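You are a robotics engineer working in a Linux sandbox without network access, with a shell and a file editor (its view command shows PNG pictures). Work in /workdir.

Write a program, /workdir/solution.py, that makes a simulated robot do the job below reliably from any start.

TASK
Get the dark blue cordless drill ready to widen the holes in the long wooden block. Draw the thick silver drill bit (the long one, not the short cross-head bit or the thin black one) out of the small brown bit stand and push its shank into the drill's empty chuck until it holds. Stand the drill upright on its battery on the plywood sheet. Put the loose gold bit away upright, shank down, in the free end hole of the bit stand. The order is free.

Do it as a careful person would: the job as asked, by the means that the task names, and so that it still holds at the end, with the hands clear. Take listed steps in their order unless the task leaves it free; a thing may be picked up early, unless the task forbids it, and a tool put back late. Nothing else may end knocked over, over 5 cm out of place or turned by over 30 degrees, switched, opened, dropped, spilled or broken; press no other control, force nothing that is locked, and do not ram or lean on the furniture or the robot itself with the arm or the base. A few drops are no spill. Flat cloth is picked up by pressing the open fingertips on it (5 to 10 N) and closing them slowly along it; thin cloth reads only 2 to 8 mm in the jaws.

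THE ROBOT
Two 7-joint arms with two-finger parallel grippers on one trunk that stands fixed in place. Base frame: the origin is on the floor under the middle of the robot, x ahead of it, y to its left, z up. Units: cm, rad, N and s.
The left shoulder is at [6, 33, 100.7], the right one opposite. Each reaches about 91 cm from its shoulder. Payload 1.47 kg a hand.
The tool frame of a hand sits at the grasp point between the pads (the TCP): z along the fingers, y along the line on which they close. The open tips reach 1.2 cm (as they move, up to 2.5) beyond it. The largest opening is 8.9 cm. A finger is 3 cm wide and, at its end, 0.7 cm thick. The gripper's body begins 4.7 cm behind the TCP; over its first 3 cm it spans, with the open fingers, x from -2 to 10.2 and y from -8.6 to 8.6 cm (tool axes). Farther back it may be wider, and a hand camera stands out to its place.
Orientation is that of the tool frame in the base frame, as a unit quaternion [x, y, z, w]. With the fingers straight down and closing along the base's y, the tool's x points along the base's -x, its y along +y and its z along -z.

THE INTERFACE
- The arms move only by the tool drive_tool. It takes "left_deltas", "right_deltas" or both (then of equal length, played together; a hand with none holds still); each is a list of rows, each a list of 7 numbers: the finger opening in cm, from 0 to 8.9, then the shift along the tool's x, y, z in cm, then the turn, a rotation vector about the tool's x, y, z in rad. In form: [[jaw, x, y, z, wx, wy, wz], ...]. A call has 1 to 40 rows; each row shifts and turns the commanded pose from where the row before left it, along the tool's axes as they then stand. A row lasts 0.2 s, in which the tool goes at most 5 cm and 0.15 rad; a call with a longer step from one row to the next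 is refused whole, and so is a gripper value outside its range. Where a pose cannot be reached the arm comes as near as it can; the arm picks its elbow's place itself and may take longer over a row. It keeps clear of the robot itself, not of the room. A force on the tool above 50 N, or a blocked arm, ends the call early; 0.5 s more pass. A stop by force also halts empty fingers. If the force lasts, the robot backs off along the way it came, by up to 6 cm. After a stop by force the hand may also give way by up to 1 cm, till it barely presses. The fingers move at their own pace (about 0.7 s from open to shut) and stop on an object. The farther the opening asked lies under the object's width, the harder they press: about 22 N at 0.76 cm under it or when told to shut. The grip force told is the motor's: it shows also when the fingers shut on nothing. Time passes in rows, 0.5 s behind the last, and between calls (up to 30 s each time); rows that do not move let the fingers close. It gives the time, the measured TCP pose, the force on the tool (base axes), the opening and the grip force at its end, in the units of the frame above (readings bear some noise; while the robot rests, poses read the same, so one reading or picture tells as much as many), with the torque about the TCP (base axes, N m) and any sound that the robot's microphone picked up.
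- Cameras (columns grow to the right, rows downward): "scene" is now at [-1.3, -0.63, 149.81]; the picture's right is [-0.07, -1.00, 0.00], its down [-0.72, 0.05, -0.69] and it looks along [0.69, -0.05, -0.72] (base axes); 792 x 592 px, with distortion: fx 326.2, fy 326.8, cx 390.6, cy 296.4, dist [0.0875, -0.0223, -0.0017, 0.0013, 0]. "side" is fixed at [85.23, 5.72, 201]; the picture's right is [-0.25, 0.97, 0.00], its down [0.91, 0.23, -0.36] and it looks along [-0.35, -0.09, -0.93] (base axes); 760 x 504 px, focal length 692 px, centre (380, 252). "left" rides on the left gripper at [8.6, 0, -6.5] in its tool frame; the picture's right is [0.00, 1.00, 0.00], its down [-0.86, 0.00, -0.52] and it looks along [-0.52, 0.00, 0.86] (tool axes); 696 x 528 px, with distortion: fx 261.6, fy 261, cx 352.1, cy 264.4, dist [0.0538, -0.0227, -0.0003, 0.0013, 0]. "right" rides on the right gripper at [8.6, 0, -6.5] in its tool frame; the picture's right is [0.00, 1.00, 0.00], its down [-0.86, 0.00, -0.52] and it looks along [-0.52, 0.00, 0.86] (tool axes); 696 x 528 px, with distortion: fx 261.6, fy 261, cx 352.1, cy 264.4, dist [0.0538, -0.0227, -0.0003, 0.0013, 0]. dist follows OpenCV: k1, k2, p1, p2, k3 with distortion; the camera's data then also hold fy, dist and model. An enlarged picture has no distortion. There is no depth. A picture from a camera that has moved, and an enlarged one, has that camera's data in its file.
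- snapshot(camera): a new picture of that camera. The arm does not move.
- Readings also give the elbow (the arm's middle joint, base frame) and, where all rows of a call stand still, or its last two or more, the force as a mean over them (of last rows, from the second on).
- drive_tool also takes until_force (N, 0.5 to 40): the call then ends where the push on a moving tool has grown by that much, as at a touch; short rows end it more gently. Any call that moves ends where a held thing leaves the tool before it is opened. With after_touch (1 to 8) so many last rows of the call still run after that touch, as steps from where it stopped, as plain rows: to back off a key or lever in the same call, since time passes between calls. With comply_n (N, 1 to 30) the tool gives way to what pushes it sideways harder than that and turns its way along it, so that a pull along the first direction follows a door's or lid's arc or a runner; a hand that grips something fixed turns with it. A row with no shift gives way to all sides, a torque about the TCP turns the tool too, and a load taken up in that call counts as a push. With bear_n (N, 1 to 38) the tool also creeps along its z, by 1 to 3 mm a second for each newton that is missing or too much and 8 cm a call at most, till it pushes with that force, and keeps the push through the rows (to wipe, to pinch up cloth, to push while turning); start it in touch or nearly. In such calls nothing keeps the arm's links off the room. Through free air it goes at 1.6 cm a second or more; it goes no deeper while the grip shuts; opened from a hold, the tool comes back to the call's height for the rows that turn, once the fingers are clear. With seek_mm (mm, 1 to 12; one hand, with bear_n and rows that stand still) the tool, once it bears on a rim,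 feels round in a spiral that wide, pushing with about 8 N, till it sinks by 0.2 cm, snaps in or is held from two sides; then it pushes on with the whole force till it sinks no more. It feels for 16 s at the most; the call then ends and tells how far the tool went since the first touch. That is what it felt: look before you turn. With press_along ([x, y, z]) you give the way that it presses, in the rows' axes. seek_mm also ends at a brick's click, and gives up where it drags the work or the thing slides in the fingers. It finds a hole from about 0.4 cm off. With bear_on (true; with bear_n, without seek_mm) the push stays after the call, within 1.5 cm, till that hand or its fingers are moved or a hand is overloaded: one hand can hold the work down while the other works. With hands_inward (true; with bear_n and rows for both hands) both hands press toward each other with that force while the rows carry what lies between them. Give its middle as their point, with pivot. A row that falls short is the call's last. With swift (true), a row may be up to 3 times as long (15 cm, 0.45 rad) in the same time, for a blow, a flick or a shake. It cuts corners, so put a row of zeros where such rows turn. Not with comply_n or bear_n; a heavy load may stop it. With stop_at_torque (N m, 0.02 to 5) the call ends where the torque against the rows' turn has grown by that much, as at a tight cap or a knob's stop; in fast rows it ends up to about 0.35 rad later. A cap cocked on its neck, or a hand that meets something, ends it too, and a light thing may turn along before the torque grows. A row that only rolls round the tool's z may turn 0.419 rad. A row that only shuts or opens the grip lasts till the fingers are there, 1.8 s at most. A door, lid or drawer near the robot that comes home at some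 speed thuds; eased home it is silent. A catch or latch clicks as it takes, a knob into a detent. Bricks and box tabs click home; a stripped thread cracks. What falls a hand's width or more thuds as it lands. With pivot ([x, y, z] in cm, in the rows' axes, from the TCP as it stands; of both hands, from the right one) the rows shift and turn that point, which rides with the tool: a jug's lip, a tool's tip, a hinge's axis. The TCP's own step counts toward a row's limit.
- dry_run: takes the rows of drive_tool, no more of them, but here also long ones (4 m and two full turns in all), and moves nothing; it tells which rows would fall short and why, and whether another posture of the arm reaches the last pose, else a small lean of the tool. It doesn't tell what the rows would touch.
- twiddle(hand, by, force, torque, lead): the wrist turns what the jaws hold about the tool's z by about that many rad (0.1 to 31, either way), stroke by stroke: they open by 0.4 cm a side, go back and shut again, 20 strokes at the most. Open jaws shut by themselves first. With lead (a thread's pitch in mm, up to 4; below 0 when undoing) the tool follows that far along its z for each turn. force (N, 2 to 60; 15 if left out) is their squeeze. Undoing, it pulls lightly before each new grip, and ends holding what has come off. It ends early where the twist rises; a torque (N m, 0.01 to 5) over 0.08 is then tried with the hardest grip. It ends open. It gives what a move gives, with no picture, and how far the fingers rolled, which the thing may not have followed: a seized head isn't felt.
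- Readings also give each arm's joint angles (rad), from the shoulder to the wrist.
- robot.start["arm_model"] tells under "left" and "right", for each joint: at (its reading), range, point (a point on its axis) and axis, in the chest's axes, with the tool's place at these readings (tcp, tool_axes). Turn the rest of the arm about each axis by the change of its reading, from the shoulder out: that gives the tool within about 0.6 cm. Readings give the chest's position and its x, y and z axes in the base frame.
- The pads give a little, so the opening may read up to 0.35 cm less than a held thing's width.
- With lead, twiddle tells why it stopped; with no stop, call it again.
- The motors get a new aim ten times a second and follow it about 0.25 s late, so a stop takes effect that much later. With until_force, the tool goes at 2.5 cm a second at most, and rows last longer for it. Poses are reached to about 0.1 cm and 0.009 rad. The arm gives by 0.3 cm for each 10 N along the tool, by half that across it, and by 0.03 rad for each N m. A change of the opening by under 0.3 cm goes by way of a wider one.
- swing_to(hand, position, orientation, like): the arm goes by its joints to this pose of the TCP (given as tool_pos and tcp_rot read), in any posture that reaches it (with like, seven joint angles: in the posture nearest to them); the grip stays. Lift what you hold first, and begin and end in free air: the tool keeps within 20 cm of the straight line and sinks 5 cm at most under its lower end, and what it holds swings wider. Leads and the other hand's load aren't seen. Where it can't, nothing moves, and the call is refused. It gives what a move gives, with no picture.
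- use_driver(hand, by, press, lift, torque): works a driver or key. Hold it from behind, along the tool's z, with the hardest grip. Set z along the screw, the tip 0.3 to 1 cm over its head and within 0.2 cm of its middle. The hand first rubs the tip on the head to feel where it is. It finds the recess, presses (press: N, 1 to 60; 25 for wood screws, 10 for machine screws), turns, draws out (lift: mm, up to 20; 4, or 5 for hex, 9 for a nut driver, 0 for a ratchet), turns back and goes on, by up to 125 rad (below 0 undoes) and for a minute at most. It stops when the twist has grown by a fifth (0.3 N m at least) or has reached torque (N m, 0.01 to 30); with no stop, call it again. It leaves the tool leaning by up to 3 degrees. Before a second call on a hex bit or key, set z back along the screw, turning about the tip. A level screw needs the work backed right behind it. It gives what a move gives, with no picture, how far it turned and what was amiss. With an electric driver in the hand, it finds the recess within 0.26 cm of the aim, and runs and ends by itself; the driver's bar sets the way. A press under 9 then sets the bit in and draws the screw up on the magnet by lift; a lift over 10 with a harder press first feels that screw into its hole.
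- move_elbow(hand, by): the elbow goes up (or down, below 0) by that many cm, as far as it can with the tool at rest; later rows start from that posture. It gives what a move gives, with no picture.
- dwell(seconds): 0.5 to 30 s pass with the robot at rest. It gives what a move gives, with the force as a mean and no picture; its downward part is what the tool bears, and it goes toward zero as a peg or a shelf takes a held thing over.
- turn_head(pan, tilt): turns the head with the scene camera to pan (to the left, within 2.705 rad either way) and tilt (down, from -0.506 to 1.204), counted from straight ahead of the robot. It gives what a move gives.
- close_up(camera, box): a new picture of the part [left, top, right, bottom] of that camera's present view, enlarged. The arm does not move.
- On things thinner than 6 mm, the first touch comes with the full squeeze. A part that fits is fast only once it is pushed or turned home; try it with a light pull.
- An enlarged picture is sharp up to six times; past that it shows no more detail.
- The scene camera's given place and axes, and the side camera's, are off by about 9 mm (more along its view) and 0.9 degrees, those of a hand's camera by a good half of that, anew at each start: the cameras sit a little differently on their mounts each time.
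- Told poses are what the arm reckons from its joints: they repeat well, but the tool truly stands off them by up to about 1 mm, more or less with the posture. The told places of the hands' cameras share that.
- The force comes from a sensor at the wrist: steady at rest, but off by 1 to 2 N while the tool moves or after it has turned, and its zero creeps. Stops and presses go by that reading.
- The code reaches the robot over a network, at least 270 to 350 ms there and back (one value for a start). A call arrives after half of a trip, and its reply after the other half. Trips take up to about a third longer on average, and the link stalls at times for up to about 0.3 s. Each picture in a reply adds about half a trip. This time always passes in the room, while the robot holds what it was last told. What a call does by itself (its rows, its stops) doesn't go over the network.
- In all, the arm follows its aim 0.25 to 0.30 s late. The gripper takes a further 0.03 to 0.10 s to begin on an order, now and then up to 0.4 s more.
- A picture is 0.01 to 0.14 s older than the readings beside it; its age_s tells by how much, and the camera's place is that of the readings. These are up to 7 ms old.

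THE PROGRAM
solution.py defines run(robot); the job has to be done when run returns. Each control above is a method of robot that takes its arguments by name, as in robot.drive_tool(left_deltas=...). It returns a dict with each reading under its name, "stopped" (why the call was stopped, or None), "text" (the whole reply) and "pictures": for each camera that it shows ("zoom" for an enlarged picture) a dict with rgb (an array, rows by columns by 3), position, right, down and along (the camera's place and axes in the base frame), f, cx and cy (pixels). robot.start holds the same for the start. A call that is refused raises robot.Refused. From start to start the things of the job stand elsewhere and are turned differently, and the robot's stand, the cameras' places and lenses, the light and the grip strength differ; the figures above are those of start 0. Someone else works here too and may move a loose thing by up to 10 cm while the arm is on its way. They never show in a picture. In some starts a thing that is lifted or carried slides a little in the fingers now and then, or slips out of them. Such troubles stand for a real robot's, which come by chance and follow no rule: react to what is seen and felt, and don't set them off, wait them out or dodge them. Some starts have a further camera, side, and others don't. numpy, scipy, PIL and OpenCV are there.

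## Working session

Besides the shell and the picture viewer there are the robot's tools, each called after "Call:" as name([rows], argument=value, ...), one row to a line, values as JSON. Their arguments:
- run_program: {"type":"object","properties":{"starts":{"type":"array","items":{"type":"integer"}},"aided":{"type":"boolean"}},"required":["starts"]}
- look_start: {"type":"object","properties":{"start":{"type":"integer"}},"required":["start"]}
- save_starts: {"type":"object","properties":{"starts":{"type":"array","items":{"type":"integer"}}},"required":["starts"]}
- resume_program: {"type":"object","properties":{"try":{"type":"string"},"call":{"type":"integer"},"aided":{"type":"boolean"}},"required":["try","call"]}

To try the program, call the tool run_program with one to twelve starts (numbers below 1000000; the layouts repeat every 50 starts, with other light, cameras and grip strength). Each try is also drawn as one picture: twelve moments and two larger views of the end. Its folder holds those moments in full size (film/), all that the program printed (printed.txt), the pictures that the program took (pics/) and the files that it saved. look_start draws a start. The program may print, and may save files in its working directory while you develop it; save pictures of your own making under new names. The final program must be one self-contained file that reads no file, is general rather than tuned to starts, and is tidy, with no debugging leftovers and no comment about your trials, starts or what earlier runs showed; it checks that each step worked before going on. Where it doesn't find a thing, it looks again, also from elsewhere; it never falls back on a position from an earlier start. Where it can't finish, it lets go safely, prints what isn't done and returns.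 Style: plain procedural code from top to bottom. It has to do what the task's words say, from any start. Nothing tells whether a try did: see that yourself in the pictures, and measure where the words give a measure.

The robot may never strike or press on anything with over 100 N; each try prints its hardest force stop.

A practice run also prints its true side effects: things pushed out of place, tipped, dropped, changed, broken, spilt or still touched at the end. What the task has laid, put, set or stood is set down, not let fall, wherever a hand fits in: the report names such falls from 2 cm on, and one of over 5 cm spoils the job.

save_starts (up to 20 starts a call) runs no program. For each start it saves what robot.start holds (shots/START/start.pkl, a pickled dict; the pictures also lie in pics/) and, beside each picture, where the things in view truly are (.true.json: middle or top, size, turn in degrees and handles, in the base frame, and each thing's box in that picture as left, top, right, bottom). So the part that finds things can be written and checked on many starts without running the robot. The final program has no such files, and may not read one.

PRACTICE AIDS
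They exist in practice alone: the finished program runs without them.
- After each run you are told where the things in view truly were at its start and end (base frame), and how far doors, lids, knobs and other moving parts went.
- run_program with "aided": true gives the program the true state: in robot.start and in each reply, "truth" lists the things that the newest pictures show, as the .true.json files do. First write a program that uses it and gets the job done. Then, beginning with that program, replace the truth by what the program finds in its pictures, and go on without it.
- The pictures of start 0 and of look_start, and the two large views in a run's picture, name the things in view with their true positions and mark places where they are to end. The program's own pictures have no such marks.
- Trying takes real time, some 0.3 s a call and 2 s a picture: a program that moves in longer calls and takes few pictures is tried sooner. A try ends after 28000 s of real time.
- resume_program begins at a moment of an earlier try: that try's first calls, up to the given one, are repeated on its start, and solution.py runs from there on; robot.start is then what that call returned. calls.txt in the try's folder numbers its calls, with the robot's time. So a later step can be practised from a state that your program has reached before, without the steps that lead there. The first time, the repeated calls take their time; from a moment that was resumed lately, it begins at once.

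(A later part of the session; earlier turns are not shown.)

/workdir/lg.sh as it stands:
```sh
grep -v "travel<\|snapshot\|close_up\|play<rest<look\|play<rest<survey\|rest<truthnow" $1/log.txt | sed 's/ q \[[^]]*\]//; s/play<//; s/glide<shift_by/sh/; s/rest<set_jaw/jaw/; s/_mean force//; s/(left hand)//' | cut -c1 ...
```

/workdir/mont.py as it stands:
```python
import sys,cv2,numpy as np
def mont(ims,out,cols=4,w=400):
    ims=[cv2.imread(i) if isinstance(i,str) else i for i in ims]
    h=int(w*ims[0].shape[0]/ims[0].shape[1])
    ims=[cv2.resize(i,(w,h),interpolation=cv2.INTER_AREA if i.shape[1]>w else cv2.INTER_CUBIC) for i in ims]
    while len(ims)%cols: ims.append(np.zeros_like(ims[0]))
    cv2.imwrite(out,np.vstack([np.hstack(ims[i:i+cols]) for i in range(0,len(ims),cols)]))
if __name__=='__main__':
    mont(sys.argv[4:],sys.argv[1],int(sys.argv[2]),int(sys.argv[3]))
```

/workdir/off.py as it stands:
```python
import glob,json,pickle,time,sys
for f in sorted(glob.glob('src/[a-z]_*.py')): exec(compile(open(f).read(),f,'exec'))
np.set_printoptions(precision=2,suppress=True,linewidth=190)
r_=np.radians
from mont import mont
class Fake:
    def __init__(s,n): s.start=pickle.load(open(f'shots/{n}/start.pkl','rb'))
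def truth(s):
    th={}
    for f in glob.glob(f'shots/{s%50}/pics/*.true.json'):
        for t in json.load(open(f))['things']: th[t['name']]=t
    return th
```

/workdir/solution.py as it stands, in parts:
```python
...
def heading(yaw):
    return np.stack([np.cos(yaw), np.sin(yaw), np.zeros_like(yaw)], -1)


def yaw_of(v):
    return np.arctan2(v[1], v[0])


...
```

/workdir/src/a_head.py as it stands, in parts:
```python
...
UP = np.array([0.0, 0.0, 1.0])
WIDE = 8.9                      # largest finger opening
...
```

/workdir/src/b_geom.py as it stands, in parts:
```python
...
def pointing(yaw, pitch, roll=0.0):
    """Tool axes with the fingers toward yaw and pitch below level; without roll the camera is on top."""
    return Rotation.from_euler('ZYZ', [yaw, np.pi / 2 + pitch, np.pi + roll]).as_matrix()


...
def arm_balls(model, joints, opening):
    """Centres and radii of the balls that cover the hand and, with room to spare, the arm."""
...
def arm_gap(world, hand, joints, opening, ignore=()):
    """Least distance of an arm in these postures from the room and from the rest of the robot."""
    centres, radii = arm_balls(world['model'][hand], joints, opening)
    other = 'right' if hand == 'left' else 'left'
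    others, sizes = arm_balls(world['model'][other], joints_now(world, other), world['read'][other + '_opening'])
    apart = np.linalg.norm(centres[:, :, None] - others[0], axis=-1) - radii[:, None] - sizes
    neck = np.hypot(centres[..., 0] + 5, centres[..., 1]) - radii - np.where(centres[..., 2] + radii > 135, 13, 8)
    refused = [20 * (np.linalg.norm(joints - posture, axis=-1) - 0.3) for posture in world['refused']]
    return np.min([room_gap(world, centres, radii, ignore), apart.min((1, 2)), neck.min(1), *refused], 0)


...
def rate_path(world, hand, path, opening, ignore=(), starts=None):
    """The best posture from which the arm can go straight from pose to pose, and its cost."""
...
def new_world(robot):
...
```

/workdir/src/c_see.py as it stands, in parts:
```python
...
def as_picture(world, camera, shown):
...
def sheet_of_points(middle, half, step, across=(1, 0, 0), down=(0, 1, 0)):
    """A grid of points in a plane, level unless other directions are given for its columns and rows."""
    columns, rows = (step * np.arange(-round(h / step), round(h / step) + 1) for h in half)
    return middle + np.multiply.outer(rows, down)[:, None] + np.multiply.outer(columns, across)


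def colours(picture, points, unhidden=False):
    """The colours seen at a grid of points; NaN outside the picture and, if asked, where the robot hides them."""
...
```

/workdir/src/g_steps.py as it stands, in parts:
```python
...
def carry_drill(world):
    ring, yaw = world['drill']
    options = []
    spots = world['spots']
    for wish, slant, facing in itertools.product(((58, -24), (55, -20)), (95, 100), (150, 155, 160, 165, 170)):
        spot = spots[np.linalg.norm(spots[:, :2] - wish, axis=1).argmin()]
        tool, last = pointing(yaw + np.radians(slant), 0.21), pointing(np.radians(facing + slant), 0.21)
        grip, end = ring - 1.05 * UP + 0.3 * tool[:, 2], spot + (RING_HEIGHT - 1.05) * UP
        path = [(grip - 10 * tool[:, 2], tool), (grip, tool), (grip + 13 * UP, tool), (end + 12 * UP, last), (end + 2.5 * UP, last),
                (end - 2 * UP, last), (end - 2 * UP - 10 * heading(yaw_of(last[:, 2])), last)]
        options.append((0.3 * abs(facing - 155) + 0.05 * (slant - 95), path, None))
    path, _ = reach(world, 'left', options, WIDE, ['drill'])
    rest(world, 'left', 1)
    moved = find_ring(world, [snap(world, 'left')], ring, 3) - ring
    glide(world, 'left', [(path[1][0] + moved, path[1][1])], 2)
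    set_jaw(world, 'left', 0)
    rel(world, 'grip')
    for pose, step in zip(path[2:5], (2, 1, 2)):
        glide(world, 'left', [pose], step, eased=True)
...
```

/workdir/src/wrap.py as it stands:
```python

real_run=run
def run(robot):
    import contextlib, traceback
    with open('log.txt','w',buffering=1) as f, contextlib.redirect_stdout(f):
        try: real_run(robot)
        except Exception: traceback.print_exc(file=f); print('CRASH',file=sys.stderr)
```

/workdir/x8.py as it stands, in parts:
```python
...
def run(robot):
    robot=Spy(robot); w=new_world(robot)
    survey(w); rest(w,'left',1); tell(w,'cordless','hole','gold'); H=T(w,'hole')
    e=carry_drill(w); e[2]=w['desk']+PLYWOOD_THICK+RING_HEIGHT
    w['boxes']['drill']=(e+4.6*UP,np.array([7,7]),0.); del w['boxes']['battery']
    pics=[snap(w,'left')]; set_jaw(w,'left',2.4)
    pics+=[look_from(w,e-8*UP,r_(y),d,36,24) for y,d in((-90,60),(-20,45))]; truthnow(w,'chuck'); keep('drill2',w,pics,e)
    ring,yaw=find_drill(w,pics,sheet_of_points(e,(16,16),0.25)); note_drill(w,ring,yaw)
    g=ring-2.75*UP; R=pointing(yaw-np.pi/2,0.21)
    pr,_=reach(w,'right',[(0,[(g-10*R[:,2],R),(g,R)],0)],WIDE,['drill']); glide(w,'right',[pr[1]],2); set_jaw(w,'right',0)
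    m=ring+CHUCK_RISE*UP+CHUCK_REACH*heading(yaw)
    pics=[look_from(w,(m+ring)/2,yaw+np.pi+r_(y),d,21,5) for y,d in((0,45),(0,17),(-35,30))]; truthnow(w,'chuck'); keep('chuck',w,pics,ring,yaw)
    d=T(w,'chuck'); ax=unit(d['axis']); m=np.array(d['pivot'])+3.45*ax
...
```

Call:
run_program(starts=[7], aided=true)

```text
start 7: the program ran to its end; ended at 20 s after 14 calls; force stops 0; side effects: none; picture: runs/015_start7/film.png
truly, at the start (base frame, cm): drill chuck middle [65.0, 31.0, 106.2], turned to -0.0 degrees (shut 0.0, open 360.0); cordless angle drill middle [65.0, 33.1, 94.4], turned -90.0 degrees; plywood sheet top [62.0, -22.0, 76.2], turned 90.0 degrees; gold drill bit middle [54.8, 20.0, 75.3], turned 90.0 degrees; first bit stand hole top [51.2, 28.6, 76.0], turned -23.0 degrees; thick silver drill bit middle [44.8, 31.4, 80.7], turned -23.0 degrees; cross-head driver bit middle [41.6, 32.8, 79.5], turned -23.0 degrees
truly, at the end (base frame, cm): drill chuck middle [65.0, 31.0, 106.2], turned to -0.0 degrees (shut 0.0, open 360.0); cordless angle drill middle [65.0, 33.1, 94.4], turned -90.0 degrees; plywood sheet top [62.0, -22.0, 76.2], turned 90.0 degrees; gold drill bit middle [54.8, 20.0, 75.3], turned 90.0 degrees; first bit stand hole top [51.2, 28.6, 76.0], turned -23.0 degrees; wooden block middle [55.6, -4.2, 80.6], turned 90.0 degrees; bar clamp middle [42.4, 5.5, 68.1], turned 152.0 degrees
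truly, parts that move: drill chuck turns from 0 (shut) to 360 (open) degrees: -0 at the start, -0 to -0 on the way, -0 at the end; drill direction switch slides from -5 (shut) to 5 (open) mm: 5 at the start, 5 to 5 on the way, 5 at the end; drill trigger slides from 0 (shut) to 7 (open) mm: -0 at the start, -0 to -0 on the way, -0 at the end
CRASH
```

```bash
cd /workdir; sh lg.sh runs/015_start7 | sed -n '/REL free/,$p'
```

```text
(no output)
```

```bash
cd /workdir; tail -1 runs/015_start7/log.txt; cat > t2.py <<'E'
exec(open('off.py').read())
w,pics,poses,t0,t1=pickle.load(open(f'v/sv7.pkl','rb'))
w['refused']=[]
q=np.array([1.3,-0.2,0.1,1.9,-0.8,1.3,1.5]); c,r=arm_balls(w['model']['left'],q,8.9); k=(np.hypot(c[0,:,0]+5,c[0,:,1])-r).argsort()[:4]; print(c[0,k],r[k])
ims=[]
for i in (4,5,6):
    im=np.nan_to_num(colours(pics[i],sheet_of_points(np.array([0,0,67.4]),(40,40),0.2)))[...,::-1]*2; im=im.clip(0,255).astype(np.uint8).copy()
    for k in range(0,401,50): cv2.circle(im,(k,200),2,(0,0,255),-1)
    ims.append(im)
for s in (7,33,12):
    im=np.nan_to_num(colours(as_picture(new_world(Fake(s)),'scene',Fake(s).start['pictures']['side']),sheet_of_points(np.array([0,0,120.]),(50,50),0.25,(0,1,0),(0,0,-1))))[...,::-1]*1.5; ims.append(im.clip(0,255).astype(np.uint8))
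mont(ims,'v/a.jpg',3,400)
E
python3 t2.py
```

```text
<run_path>.Trouble: the left arm has no clear way there
[[  8.49  -1.02 130.79]
 [  7.01   7.34 131.9 ]
 [ 13.99  -0.81 136.59]
 [ 12.51   7.55 137.7 ]] [6.5 6.5 6.5 6.5]
```

View /workdir/v/a.jpg

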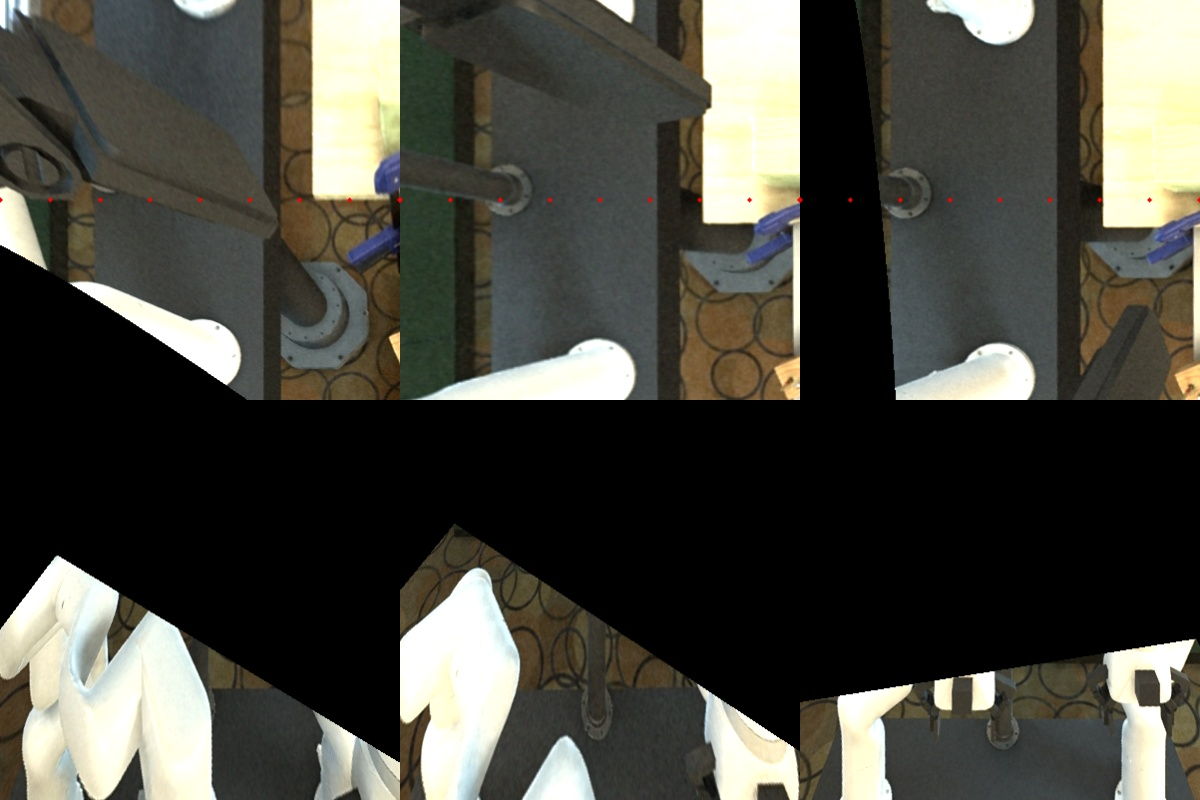

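```bash
cd /workdir; python3 - <<'E'
p='/workdir/src/b_geom.py'; s=open(p).read()
s=s.replace("""np.hypot(centres[..., 0] + 5, centres[..., 1]) - radii - np.where(centres[..., 2] + radii > 135, 13, 8)
""","""np.hypot(centres[..., 0] + 11, centres[..., 1]) - radii - 6
    head = np.linalg.norm(centres - [-6, 0, 152], axis=-1) - radii - 12
""").replace("neck.min(1), *refused","neck.min(1), head.min(1), *refused")
open(p,'w').write(s)
E
cat src/[a-z]_*.py src/dbg.py x8.py src/wrap.py > solution.py
```

```text
(no output)
```

Call:
run_program(starts=[7], aided=true)

```text
start 7: the program ran to its end; ended at 62 s after 36 calls; force stops 0; side effects: none; picture: runs/016_start7/film.png
truly, at the start (base frame, cm): drill chuck middle [65.0, 31.0, 106.2], turned to -0.0 degrees (shut 0.0, open 360.0); cordless angle drill middle [65.0, 33.1, 94.4], turned -90.0 degrees; plywood sheet top [62.0, -22.0, 76.2], turned 90.0 degrees; gold drill bit middle [54.8, 20.0, 75.3], turned 90.0 degrees; first bit stand hole top [51.2, 28.6, 76.0], turned -23.0 degrees; thick silver drill bit middle [44.8, 31.4, 80.7], turned -23.0 degrees; cross-head driver bit middle [41.6, 32.8, 79.5], turned -23.0 degrees
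truly, at the end (base frame, cm): drill chuck middle [65.0, 31.0, 106.2], turned to -0.0 degrees (shut 0.0, open 360.0); cordless angle drill middle [65.0, 33.1, 94.4], turned -90.0 degrees; plywood sheet top [62.0, -22.0, 76.2], turned 90.0 degrees; gold drill bit middle [54.8, 20.0, 75.3], turned 90.0 degrees; first bit stand hole top [51.2, 28.6, 76.0], turned -23.0 degrees; drill direction switch middle [65.5, 33.9, 96.2], slid to 0.5 (shut -0.5, open 0.5); drill trigger middle [65.0, 32.6, 92.9], slid to -0.0 (shut 0.0, open 0.7); thick silver drill bit middle [44.8, 31.4, 80.7], turned -23.0 degrees; thin black drill bit middle [48.0, 30.0, 80.7], turned -23.0 degrees; two amp-hour battery pack middle [65.0, 32.8, 78.6], turned -90.0 degrees; cross-head driver bit middle [41.6, 32.8, 79.5], turned -23.0 degrees; bit stand middle [46.4, 30.7, 76.7], turned 67.0 degrees
truly, parts that move: drill chuck turns from 0 (shut) to 360 (open) degrees: -0 at the start, -0 to -0 on the way, -0 at the end; drill direction switch slides from -5 (shut) to 5 (open) mm: 5 at the start, 5 to 5 on the way, 5 at the end; drill trigger slides from 0 (shut) to 7 (open) mm: -0 at the start, -0 to -0 on the way, -0 at the end
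CRASH
```

```bash
cd /workdir; sh lg.sh runs/016_start7 | sed -n '/REL free/,$p'
```

```text
(no output)
```

```bash
cd /workdir; tail -1 runs/016_start7/log.txt; grep "^drill\|^ring" runs/016_start7/log.txt; grep "# 3[789] \|# 4[1-5] " runs/014_start7/log.txt | sed 's/.* q \[/[/'; cat > t2.py <<'E'
exec(open('off.py').read())
w=new_world(Fake(0)); w['read']['left_joint angles']=[-0.5,0.5,0,0.9,0.8,2,-1.9]
w['read']['right_joint angles']=rate_path(w,'right',[(np.array([30,-52,118.]),pointing(r_(50),r_(40)))],WIDE)[0]
for o,sp in (((0,0),(55,-20)),((5,-10),(55,-28)),((-5,-10),(55,-28)),((-5,0),(55,-20))):
  o=np.r_[o,0]
  for pit in (12,20):
    out=f'{o[:2]} {sp} {pit}'
    for sl in (85,90,95,100,105):
        w['boxes']={'block':(np.array([57.4,-3,85.1])+o,np.array([19.8,5.7]),0.)}
        g=np.array([65.3,35.1,102.5])+o; e=np.r_[sp,103.7]; R=pointing(r_(sl-90),r_(pit)); R2=pointing(r_(155+sl),r_(pit))
        q,c1=rate_path(w,'left',[(g-10*R[:,2],R),(g,R),(g+13*UP,R),(e+12*UP,R2),(e-2*UP,R2),(e-10*R2[:,2],R2)],WIDE)
        out+=f' | {sl}: {c1:5.1f} {q[:3].round(1)}'
    print(out)
E
python3 t2.py
```

```text
<run_path>.Trouble: the left arm has no clear way there
drill [ 64.8   34.8  103.66] 272.0 1.8423287
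ring [ 65.04  35.08 103.66] 0.08890094
[-0.7 -1.   0.1  2.5  1.8  1.3 -1.7]  
[-1.3 -1.3  1.3  2.6  2.6  0.6 -1.5]  
[-1.3 -1.2  1.3  2.6  2.6  0.6 -1.5]  {'_mean force': [4.32, 5.71, -1.28]}
[-1.6 -1.3  1.5  2.3  2.7  0.7 -1.5]  
[-1.6 -1.3  1.5  2.3  2.7  0.7 -1.5]  {'_mean force': [3.95, 4.19, -1.15]}
[-1.6 -1.1  1.2  2.2  2.2  0.6 -1.3]  
[-2.1 -1.   2.   1.   2.2  1.8 -1.6]  
[-2.1 -1.1  2.   1.2  2.2  1.8 -1.8]  
[0 0] (55, -20) 12 | 85:   6.6 [-0.9 -0.6  0.8] | 90:   2.5 [-1.1 -0.8  1.1] | 95: 108.2 [ 1.6 -0.5 -1.4] | 100: 106.4 [ 1.2 -0.1 -1. ] | 105: 118.5 [ 1.4 -1.  -1.1]
[0 0] (55, -20) 20 | 85: 142.2 [-1.6 -0.5  1.1] | 90:   2.6 [-0.9 -0.6  0.9] | 95:   1.1 [-1.1 -0.8  1.1] | 100: 107.3 [-0.2 -0.2  0.4] | 105: 105.9 [-0.2 -0.2  0.6]
[  5 -10] (55, -28) 12 | 85: 116.5 [-1.1  0.3  1.4] | 90: 130.0 [-0.4  0.1  0.8] | 95:   6.6 [-0.7  0.4  1.2] | 100:   3.6 [-0.4  0.4  1. ] | 105:   6.5 [-0.1  0.3  0.8]
[  5 -10] (55, -28) 20 | 85: 123.5 [-1.  -0.2  1.1] | 90: 120.5 [-0.7 -0.1  1. ] | 95: 150.1 [-0.6  0.   1.1] | 100:   3.3 [-0.6  0.3  1.2] | 105:   1.2 [-0.3  0.3  1. ]
[ -5 -10] (55, -28) 12 | 85: 316.5 [ 1.3 -1.3 -1.1] | 90: 240.2 [ 1.4 -1.2 -1.1] | 95: 129.4 [ 1.2 -0.1 -0.6] | 100: 119.6 [ 1.8 -0.1 -1.1] | 105: 115.4 [ 1.5  0.1 -0.7]
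[ -5 -10] (55, -28) 20 | 85: 126.8 [-0.5 -0.7  0.8] | 90: 111.6 [-0.6 -0.7  1. ] | 95: 250.6 [ 1.2 -0.9 -0.8] | 100: 102.5 [-0.4 -0.4  1.1] | 105: 102.2 [ 2.1 -0.2 -1.2]
[-5  0] (55, -20) 12 | 85:   7.2 [-0.9 -0.8  0.8] | 90:   3.1 [-0.8 -0.8  0.8] | 95: 109.5 [-0.8 -0.9  0.9] | 100: 119.3 [ 1.1 -1.2 -1.1] | 105: 105.3 [ 1.  -0.2 -0.5]
[-5  0] (55, -20) 20 | 85: 147.7 [-0.9 -0.8  0.8] | 90:   3.1 [-0.6 -0.7  0.6] | 95:   1.1 [-0.8 -0.8  0.9] | 100:   1.5 [-0.8 -0.8  1. ] | 105:   3.4 [-0.9 -0.8  1.1]
```

```bash
cd /workdir; cat > t2.py <<'E'
exec(open('off.py').read())
w=new_world(Fake(0)); w['read']['left_joint angles']=[-0.5,0.5,0,0.9,0.8,2,-1.9]
w['read']['right_joint angles']=rate_path(w,'right',[(np.array([30,-52,118.]),pointing(r_(50),r_(40)))],WIDE)[0]
for o,sp in (((0,0),(55,-20)),((5,-10),(55,-28)),((0,-10),(55,-28)),((-5,-10),(55,-28)),((-5,-5),(55,-23)),((-13,-5),(55,-23)),((-10,-17),(55,-28))):
  o=np.r_[o,0]
  for pit in (12,20,28):
    out=f'{str(o[:2]):10s} {sp} {pit}'
    for sl in (80,85,90,95,100,105,110,120,130):
        w['boxes']={}
        g=np.array([65.3,35.1,102.5])+o; e=np.r_[sp,103.7]; R=pointing(r_(sl-90),r_(pit)); R2=pointing(r_(155+sl),r_(pit))
        q,c1=rate_path(w,'left',[(g-7*R[:,2],R),(g,R),(g+13*UP,R),(e+12*UP,R2),(e-2*UP,R2),(e-7*R2[:,2],R2)],WIDE)
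        out+=f' | {sl}: {c1:5.1f}'
    print(out)
E
python3 t2.py
```

```text
[0 0]      (55, -20) 12 | 80: 111.1 | 85:   6.6 | 90:   2.4 | 95:   3.3 | 100:   2.5 | 105: 105.3 | 110:   4.7 | 120:   4.5 | 130:   4.6
[0 0]      (55, -20) 20 | 80: 118.9 | 85: 142.1 | 90:   2.6 | 95:   1.3 | 100: 107.3 | 105: 105.9 | 110: 105.0 | 120:   4.3 | 130:   1.5
[0 0]      (55, -20) 28 | 80: 115.4 | 85: 104.7 | 90: 114.5 | 95:   1.4 | 100:   7.1 | 105:   2.0 | 110:   2.0 | 120:   1.4 | 130:   1.4
[  5 -10]  (55, -28) 12 | 80: 305.2 | 85: 116.6 | 90: 129.1 | 95:   6.5 | 100:   3.5 | 105:   4.9 | 110:   7.1 | 120:   1.4 | 130:   1.1
[  5 -10]  (55, -28) 20 | 80: 243.5 | 85: 123.4 | 90: 120.4 | 95: 148.6 | 100:   3.2 | 105:   1.1 | 110:   1.0 | 120:   0.8 | 130:   0.8
[  5 -10]  (55, -28) 28 | 80: 260.5 | 85: 237.1 | 90: 115.5 | 95: 115.0 | 100: 115.4 | 105:   3.5 | 110:   2.0 | 120:   2.3 | 130:   1.6
[  0 -10]  (55, -28) 12 | 80: 236.4 | 85: 115.7 | 90: 130.8 | 95: 128.2 | 100: 117.7 | 105: 105.3 | 110: 121.6 | 120:   2.8 | 130:   1.5
[  0 -10]  (55, -28) 20 | 80: 242.5 | 85: 244.9 | 90: 247.3 | 95: 145.3 | 100:   6.7 | 105:   5.9 | 110:   7.1 | 120:   1.1 | 130:   0.6
[  0 -10]  (55, -28) 28 | 80: 259.0 | 85: 269.8 | 90: 116.4 | 95: 113.3 | 100: 162.4 | 105:   3.0 | 110:   1.4 | 120:   1.5 | 130:   1.4
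[ -5 -10]  (55, -28) 12 | 80: 276.6 | 85: 305.2 | 90: 236.4 | 95: 129.9 | 100: 119.4 | 105: 114.5 | 110: 112.5 | 120: 116.9 | 130: 110.5
[ -5 -10]  (55, -28) 20 | 80: 240.4 | 85: 222.6 | 90: 112.1 | 95: 250.4 | 100: 102.7 | 105: 102.6 | 110: 117.2 | 120:   1.5 | 130:   0.7
[ -5 -10]  (55, -28) 28 | 80: 274.9 | 85: 275.2 | 90: 239.5 | 95: 251.0 | 100: 116.4 | 105:   4.0 | 110:   5.5 | 120:   5.5 | 130:   1.3
[-5 -5]    (55, -23) 12 | 80: 128.5 | 85: 112.7 | 90: 120.5 | 95: 112.8 | 100: 109.6 | 105: 108.4 | 110: 107.2 | 120: 107.1 | 130:   6.1
[-5 -5]    (55, -23) 20 | 80: 125.1 | 85: 103.0 | 90:  11.1 | 95:   2.6 | 100:   6.6 | 105:   3.9 | 110: 102.6 | 120:   3.5 | 130:   1.5
[-5 -5]    (55, -23) 28 | 80: 125.1 | 85: 244.4 | 90: 110.6 | 95: 125.1 | 100: 115.6 | 105:   1.2 | 110:   1.2 | 120:   6.1 | 130:   6.6
[-13  -5]  (55, -23) 12 | 80: 125.5 | 85: 111.7 | 90:   9.7 | 95: 174.5 | 100: 234.2 | 105: 111.1 | 110: 132.2 | 120: 169.0 | 130: 107.3
[-13  -5]  (55, -23) 20 | 80: 123.2 | 85: 111.6 | 90:  12.4 | 95:   3.6 | 100:   8.2 | 105: 110.0 | 110: 109.0 | 120:   1.4 | 130:   1.9
[-13  -5]  (55, -23) 28 | 80: 235.0 | 85: 125.8 | 90: 106.7 | 95: 105.2 | 100: 112.4 | 105: 111.9 | 110: 109.8 | 120: 108.3 | 130:  10.1
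[-10 -17]  (55, -28) 12 | 80: 296.6 | 85: 276.4 | 90: 236.1 | 95: 322.5 | 100: 120.3 | 105: 115.7 | 110: 113.5 | 120: 116.8 | 130:   6.4
[-10 -17]  (55, -28) 20 | 80: 264.3 | 85: 239.4 | 90: 246.6 | 95: 150.0 | 100:   7.3 | 105:   2.4 | 110: 116.0 | 120:   1.4 | 130:   1.0
[-10 -17]  (55, -28) 28 | 80: 314.5 | 85: 272.4 | 90: 238.0 | 95: 230.2 | 100: 159.5 | 105:   8.8 | 110:  10.1 | 120:   1.9 | 130:   1.4
```

```bash
cd /workdir; python3 - <<'E'
p='/workdir/src/g_steps.py'; s=open(p).read()
s=s.replace("((58, -24), (55, -20)), (95, 100), (150, 155, 160, 165, 170))","((58, -24), (55, -20)), (95, 110, 120, 130), (150, 160))")
s=s.replace("np.radians(slant), 0.21), pointing(np.radians(facing + slant), 0.21)","np.radians(slant), 0.35), pointing(np.radians(facing + slant), 0.35)")
s=s.replace("0.3 * abs(facing - 155) + 0.05 * (slant - 95)","0.2 * (facing - 150) + 0.2 * abs(slant - 120)").replace("grip - 10 * tool","grip - 8 * tool").replace("- 10 * heading(yaw_of(last","- 8 * heading(yaw_of(last")
open(p,'w').write(s)
E
sed -i "s/np.array(\[7,7\]),0.)/np.array([4,4]),0.)/" x8.py
cat src/[a-z]_*.py src/dbg.py x8.py src/wrap.py > solution.py
```

```text
(no output)
```

Call:
run_program(starts=[38], aided=true)

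```text
start 38: the program ran to its end; ended at 236 s after 125 calls; force stops 0; side effects: bit tipped; drill is still touched; bit is still touched; picture: runs/017_start38/film.png
truly, at the start (base frame, cm): drill chuck middle [60.0, 21.0, 106.2], turned to -0.0 degrees (shut 0.0, open 360.0); cordless angle drill middle [60.0, 23.1, 94.4], turned -90.0 degrees; plywood sheet top [57.0, -32.0, 76.2], turned 90.0 degrees; gold drill bit middle [49.8, 10.0, 75.3], turned 90.0 degrees; first bit stand hole top [48.7, 4.1, 76.0], turned 175.0 degrees; wooden block middle [50.6, -14.2, 80.6], turned 90.0 degrees; bar clamp middle [37.4, -4.5, 68.1], turned 152.0 degrees
truly, at the end (base frame, cm): drill chuck middle [53.7, -27.9, 107.4], turned to -19.6 degrees (shut 0.0, open 360.0); cordless angle drill middle [55.7, -28.1, 95.6], turned 173.0 degrees; plywood sheet top [57.0, -32.0, 76.2], turned 90.0 degrees; gold drill bit middle [49.8, 10.0, 75.3], turned 90.0 degrees; first bit stand hole top [48.7, 4.1, 76.0], turned 175.0 degrees; thick silver drill bit middle [55.7, -13.9, 105.1], turned 70.0 degrees; drill direction switch middle [56.5, -28.7, 97.4], slid to 0.5 (shut -0.5, open 0.5); drill trigger middle [55.3, -28.1, 94.1], slid to -0.0 (shut 0.0, open 0.7); two amp-hour battery pack middle [55.5, -28.1, 79.8], turned 173.0 degrees; wooden block middle [50.7, -14.2, 80.6], turned 90.0 degrees; plywood sheet middle [53.2, -35.8, 75.6], turned 90.0 degrees; thin black drill bit middle [52.2, 3.8, 80.7], turned 175.0 degrees; cross-head driver bit middle [59.1, 3.1, 79.5], turned 175.0 degrees; bar clamp middle [37.4, -4.5, 68.1], turned 152.0 degrees; bit stand middle [53.9, 3.6, 76.7], turned -95.0 degrees; masking tape strip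 middle [75.2, 5.9, 75.0], turned 170.0 degrees
truly, parts that move: drill chuck turns from 0 (shut) to 360 (open) degrees: -0 at the start, -19.7 to 6.7 on the way, -19.6 at the end; drill direction switch slides from -5 (shut) to 5 (open) mm: 5 at the start, 5 to 5 on the way, 5 at the end; drill trigger slides from 0 (shut) to 7 (open) mm: -0 at the start, -0 to -0 on the way, -0 at the end; sleep key slides from 0 (shut) to 2 (open) mm: -0 at the start, -0 to -0 on the way, -0 at the end; mute key slides from 0 (shut) to 2 (open) mm: -0 at the start, -0 to -0 on the way, -0 at the end; quieter key slides from 0 (shut) to 2 (open) mm: -0 at the start, -0 to -0 on the way, -0 at the end; louder key slides from 0 (shut) to 2 (open) mm: -0 at the start, -0 to -0 on the way, -0 at the end; escape key slides from 0 (shut) to 4 (open) mm: -0 at the start, -0 to -0 on the way, -0 at the end
CRASH
```

```bash
cd /workdir; sh lg.sh runs/017_start38 | grep -v "carry_drill"
```

```text
block [ 52.4  -12.8   85.03] 0.0 1.4699187
clamp [36.   -3.6  80.93] 150.0 0.709541
ply [ 55.28 -33.92  76.13] 259 [ 46.   -44.    76.13] [ 63.   -29.    76.13]
drill [ 60.    25.2  103.48] 268.0 1.8886335
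ring [ 60.04  25.32 103.48] 0.120556496
stand [54.    3.6  78.33] 174.0 0.6921908
   # 36 rest l t 62.5 [58.01, 43.23, 116.76] F [0.3, -0.3, -0.2] op 8.89 0.1  {'': [0.32, -0.29, -0.06]}
   T cordless angle drill [60.0, 23.1, 94.4] -90.0 0 [80.6, 108.1]
   T gold drill bit [49.8, 10.0, 75.3] 90.0 90 [75.0, 75.7]
   T first bit stand hole 175.0
ring [ 59.96  25.24 103.48] 0.2156065
REL grip [ 3.21  2.13 -2.14] dz -8.14 yaw -120 -82.0 tilt 1 op 5.81 [ 4.3 -3.3  1.1]
REL carry [ 2.94  2.2  -1.95] dz -8.38 yaw -118 -80.0 tilt 1 op 5.77 [  1.2  -0.1 -15.7]
REL carry [ 2.94  2.1  -1.86] dz -8.4 yaw -118 162.0 tilt 2 op 5.77 [  0.2   0.1 -15.2]
REL carry [ 2.8   2.13 -1.65] dz -8.6 yaw -116 164.0 tilt 3 op 5.69 [  0.8   0.  -15.5]
REL down [ 2.81  2.16 -1.66] dz -8.6 yaw -115 165.0 tilt 3 op 5.69 [-1.2  1.4 -4.2]
   # 53 sh<ease_off l t 111.6 [57.69, -29.2, 102.74] F [-0.3, 0.0, 0.0] op 6.83 0.1  
REL free [6.54 2.38 4.7 ] dz -7.24 yaw -107 173.0 tilt 0 op 8.89 [-0.2 -0.1  0.4]
   # 60 jaw l t 122.4 [56.22, -21.27, 102.82] F [0.0, -0.1, 0.1] op 2.38 0.1  {'': [-0.17, -0.05, 0.29]}
   T drill chuck [53.4, -27.9, 107.4] [-0.99, 0.13, 0.0] -19.6
drill [ 57.5  -28.25 104.68] 176.0 2.217163
ring [ 57.5  -28.41 104.68] 0.31063613
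   # 70 glide r t 140.9 [57.64, -28.27, 101.89] F [-0.6, -0.2, -0.2] op 8.89 0.0  
   # 71 jaw r t 142.9 [57.56, -28.39, 101.88] F [-3.5, -0.5, 0.3] op 5.85 28.0  {'': [-2.82, -0.66, 0.35]}
   T drill chuck [53.7, -27.9, 107.4] [-0.99, 0.13, 0.0] -19.6
   T first bit stand hole 175.0
   T thick silver drill bit [55.6, 3.4, 80.7] 175.0 0 [76.0, 85.5]
   T bit stand [53.9, 3.6, 76.7] -95.0 0 [75.0, 78.4]
   # 96 rest l t 188.8 [55.62, 3.42, 91.7] F [0.1, -0.1, 0.1] op 2.38 0.0  {'': [0.25, -0.09, 0.12]}
   # 98 glide l t 193.5 [55.63, 3.32, 83.66] F [0.2, 0.3, 0.0] op 2.38 0.0  
   # 99 jaw l t 195.3 [55.64, 3.33, 83.71] F [0.1, 0.1, 0.3] op 0.82 28.1  {'': [0.2, 0.04, 0.2]}
   # 100 glide l t 198.6 [55.68, 3.31, 91.79] F [-0.1, -0.1, 0.1] op 0.82 27.9  
   # 101 sh l t 200.8 [55.61, 3.36, 101.67] F [0.2, 0.0, -0.5] op 0.82 28.4  
   # 104 rest<show l t 205.3 [23.9, 16.45, 122.07] F [-0.7, -0.4, -0.2] op 0.74 27.5  {'': [-0.67, -0.21, -0.21]}
   T thick silver drill bit [23.6, 13.8, 120.7] 140.0 63 [118.1, 123.3]
   # 110 rest<show l t 210.9 [26.13, 1.09, 119.78] F [-0.8, -0.2, -0.3] op 0.7 28.1  {'': [-0.8, -0.2, -0.22]}
   T thick silver drill bit [25.0, -1.5, 119.0] 132.0 75 [117.3, 120.8]
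   # REFUSED swing_to it found no way there; nothing moved
   # REFUSED swing_to it found no way there; nothing moved
   # REFUSED swing_to it found no way there; nothing moved
   # REFUSED swing_to it found no way there; nothing moved
   # REFUSED swing_to it found no way there; nothing moved
   # REFUSED swing_to it found no way there; nothing moved
Traceback (most recent call last):
  File "solution.py", line 796, in run
    try: real_run(robot)
         ~~~~~~~~^^^^^^^
  File "solution.py", line 765, in run
    p,_=reach(w,'left',op,0.8,['drill']); rest(w,'left',1); snap(w,'left'); glide(w,'left',[p[1]],1); keep('before',w,snap(w,'left',m,3)); truthnow(w,'silver','chuck')
        ~~~~~^^^^^^^^^^^^^^^^^^^^^^^^^^^
  File "solution.py", line 326, in reach
    raise Trouble(f'the {hand} arm cannot swing there')
<run_path>.Trouble: the left arm cannot swing there
```

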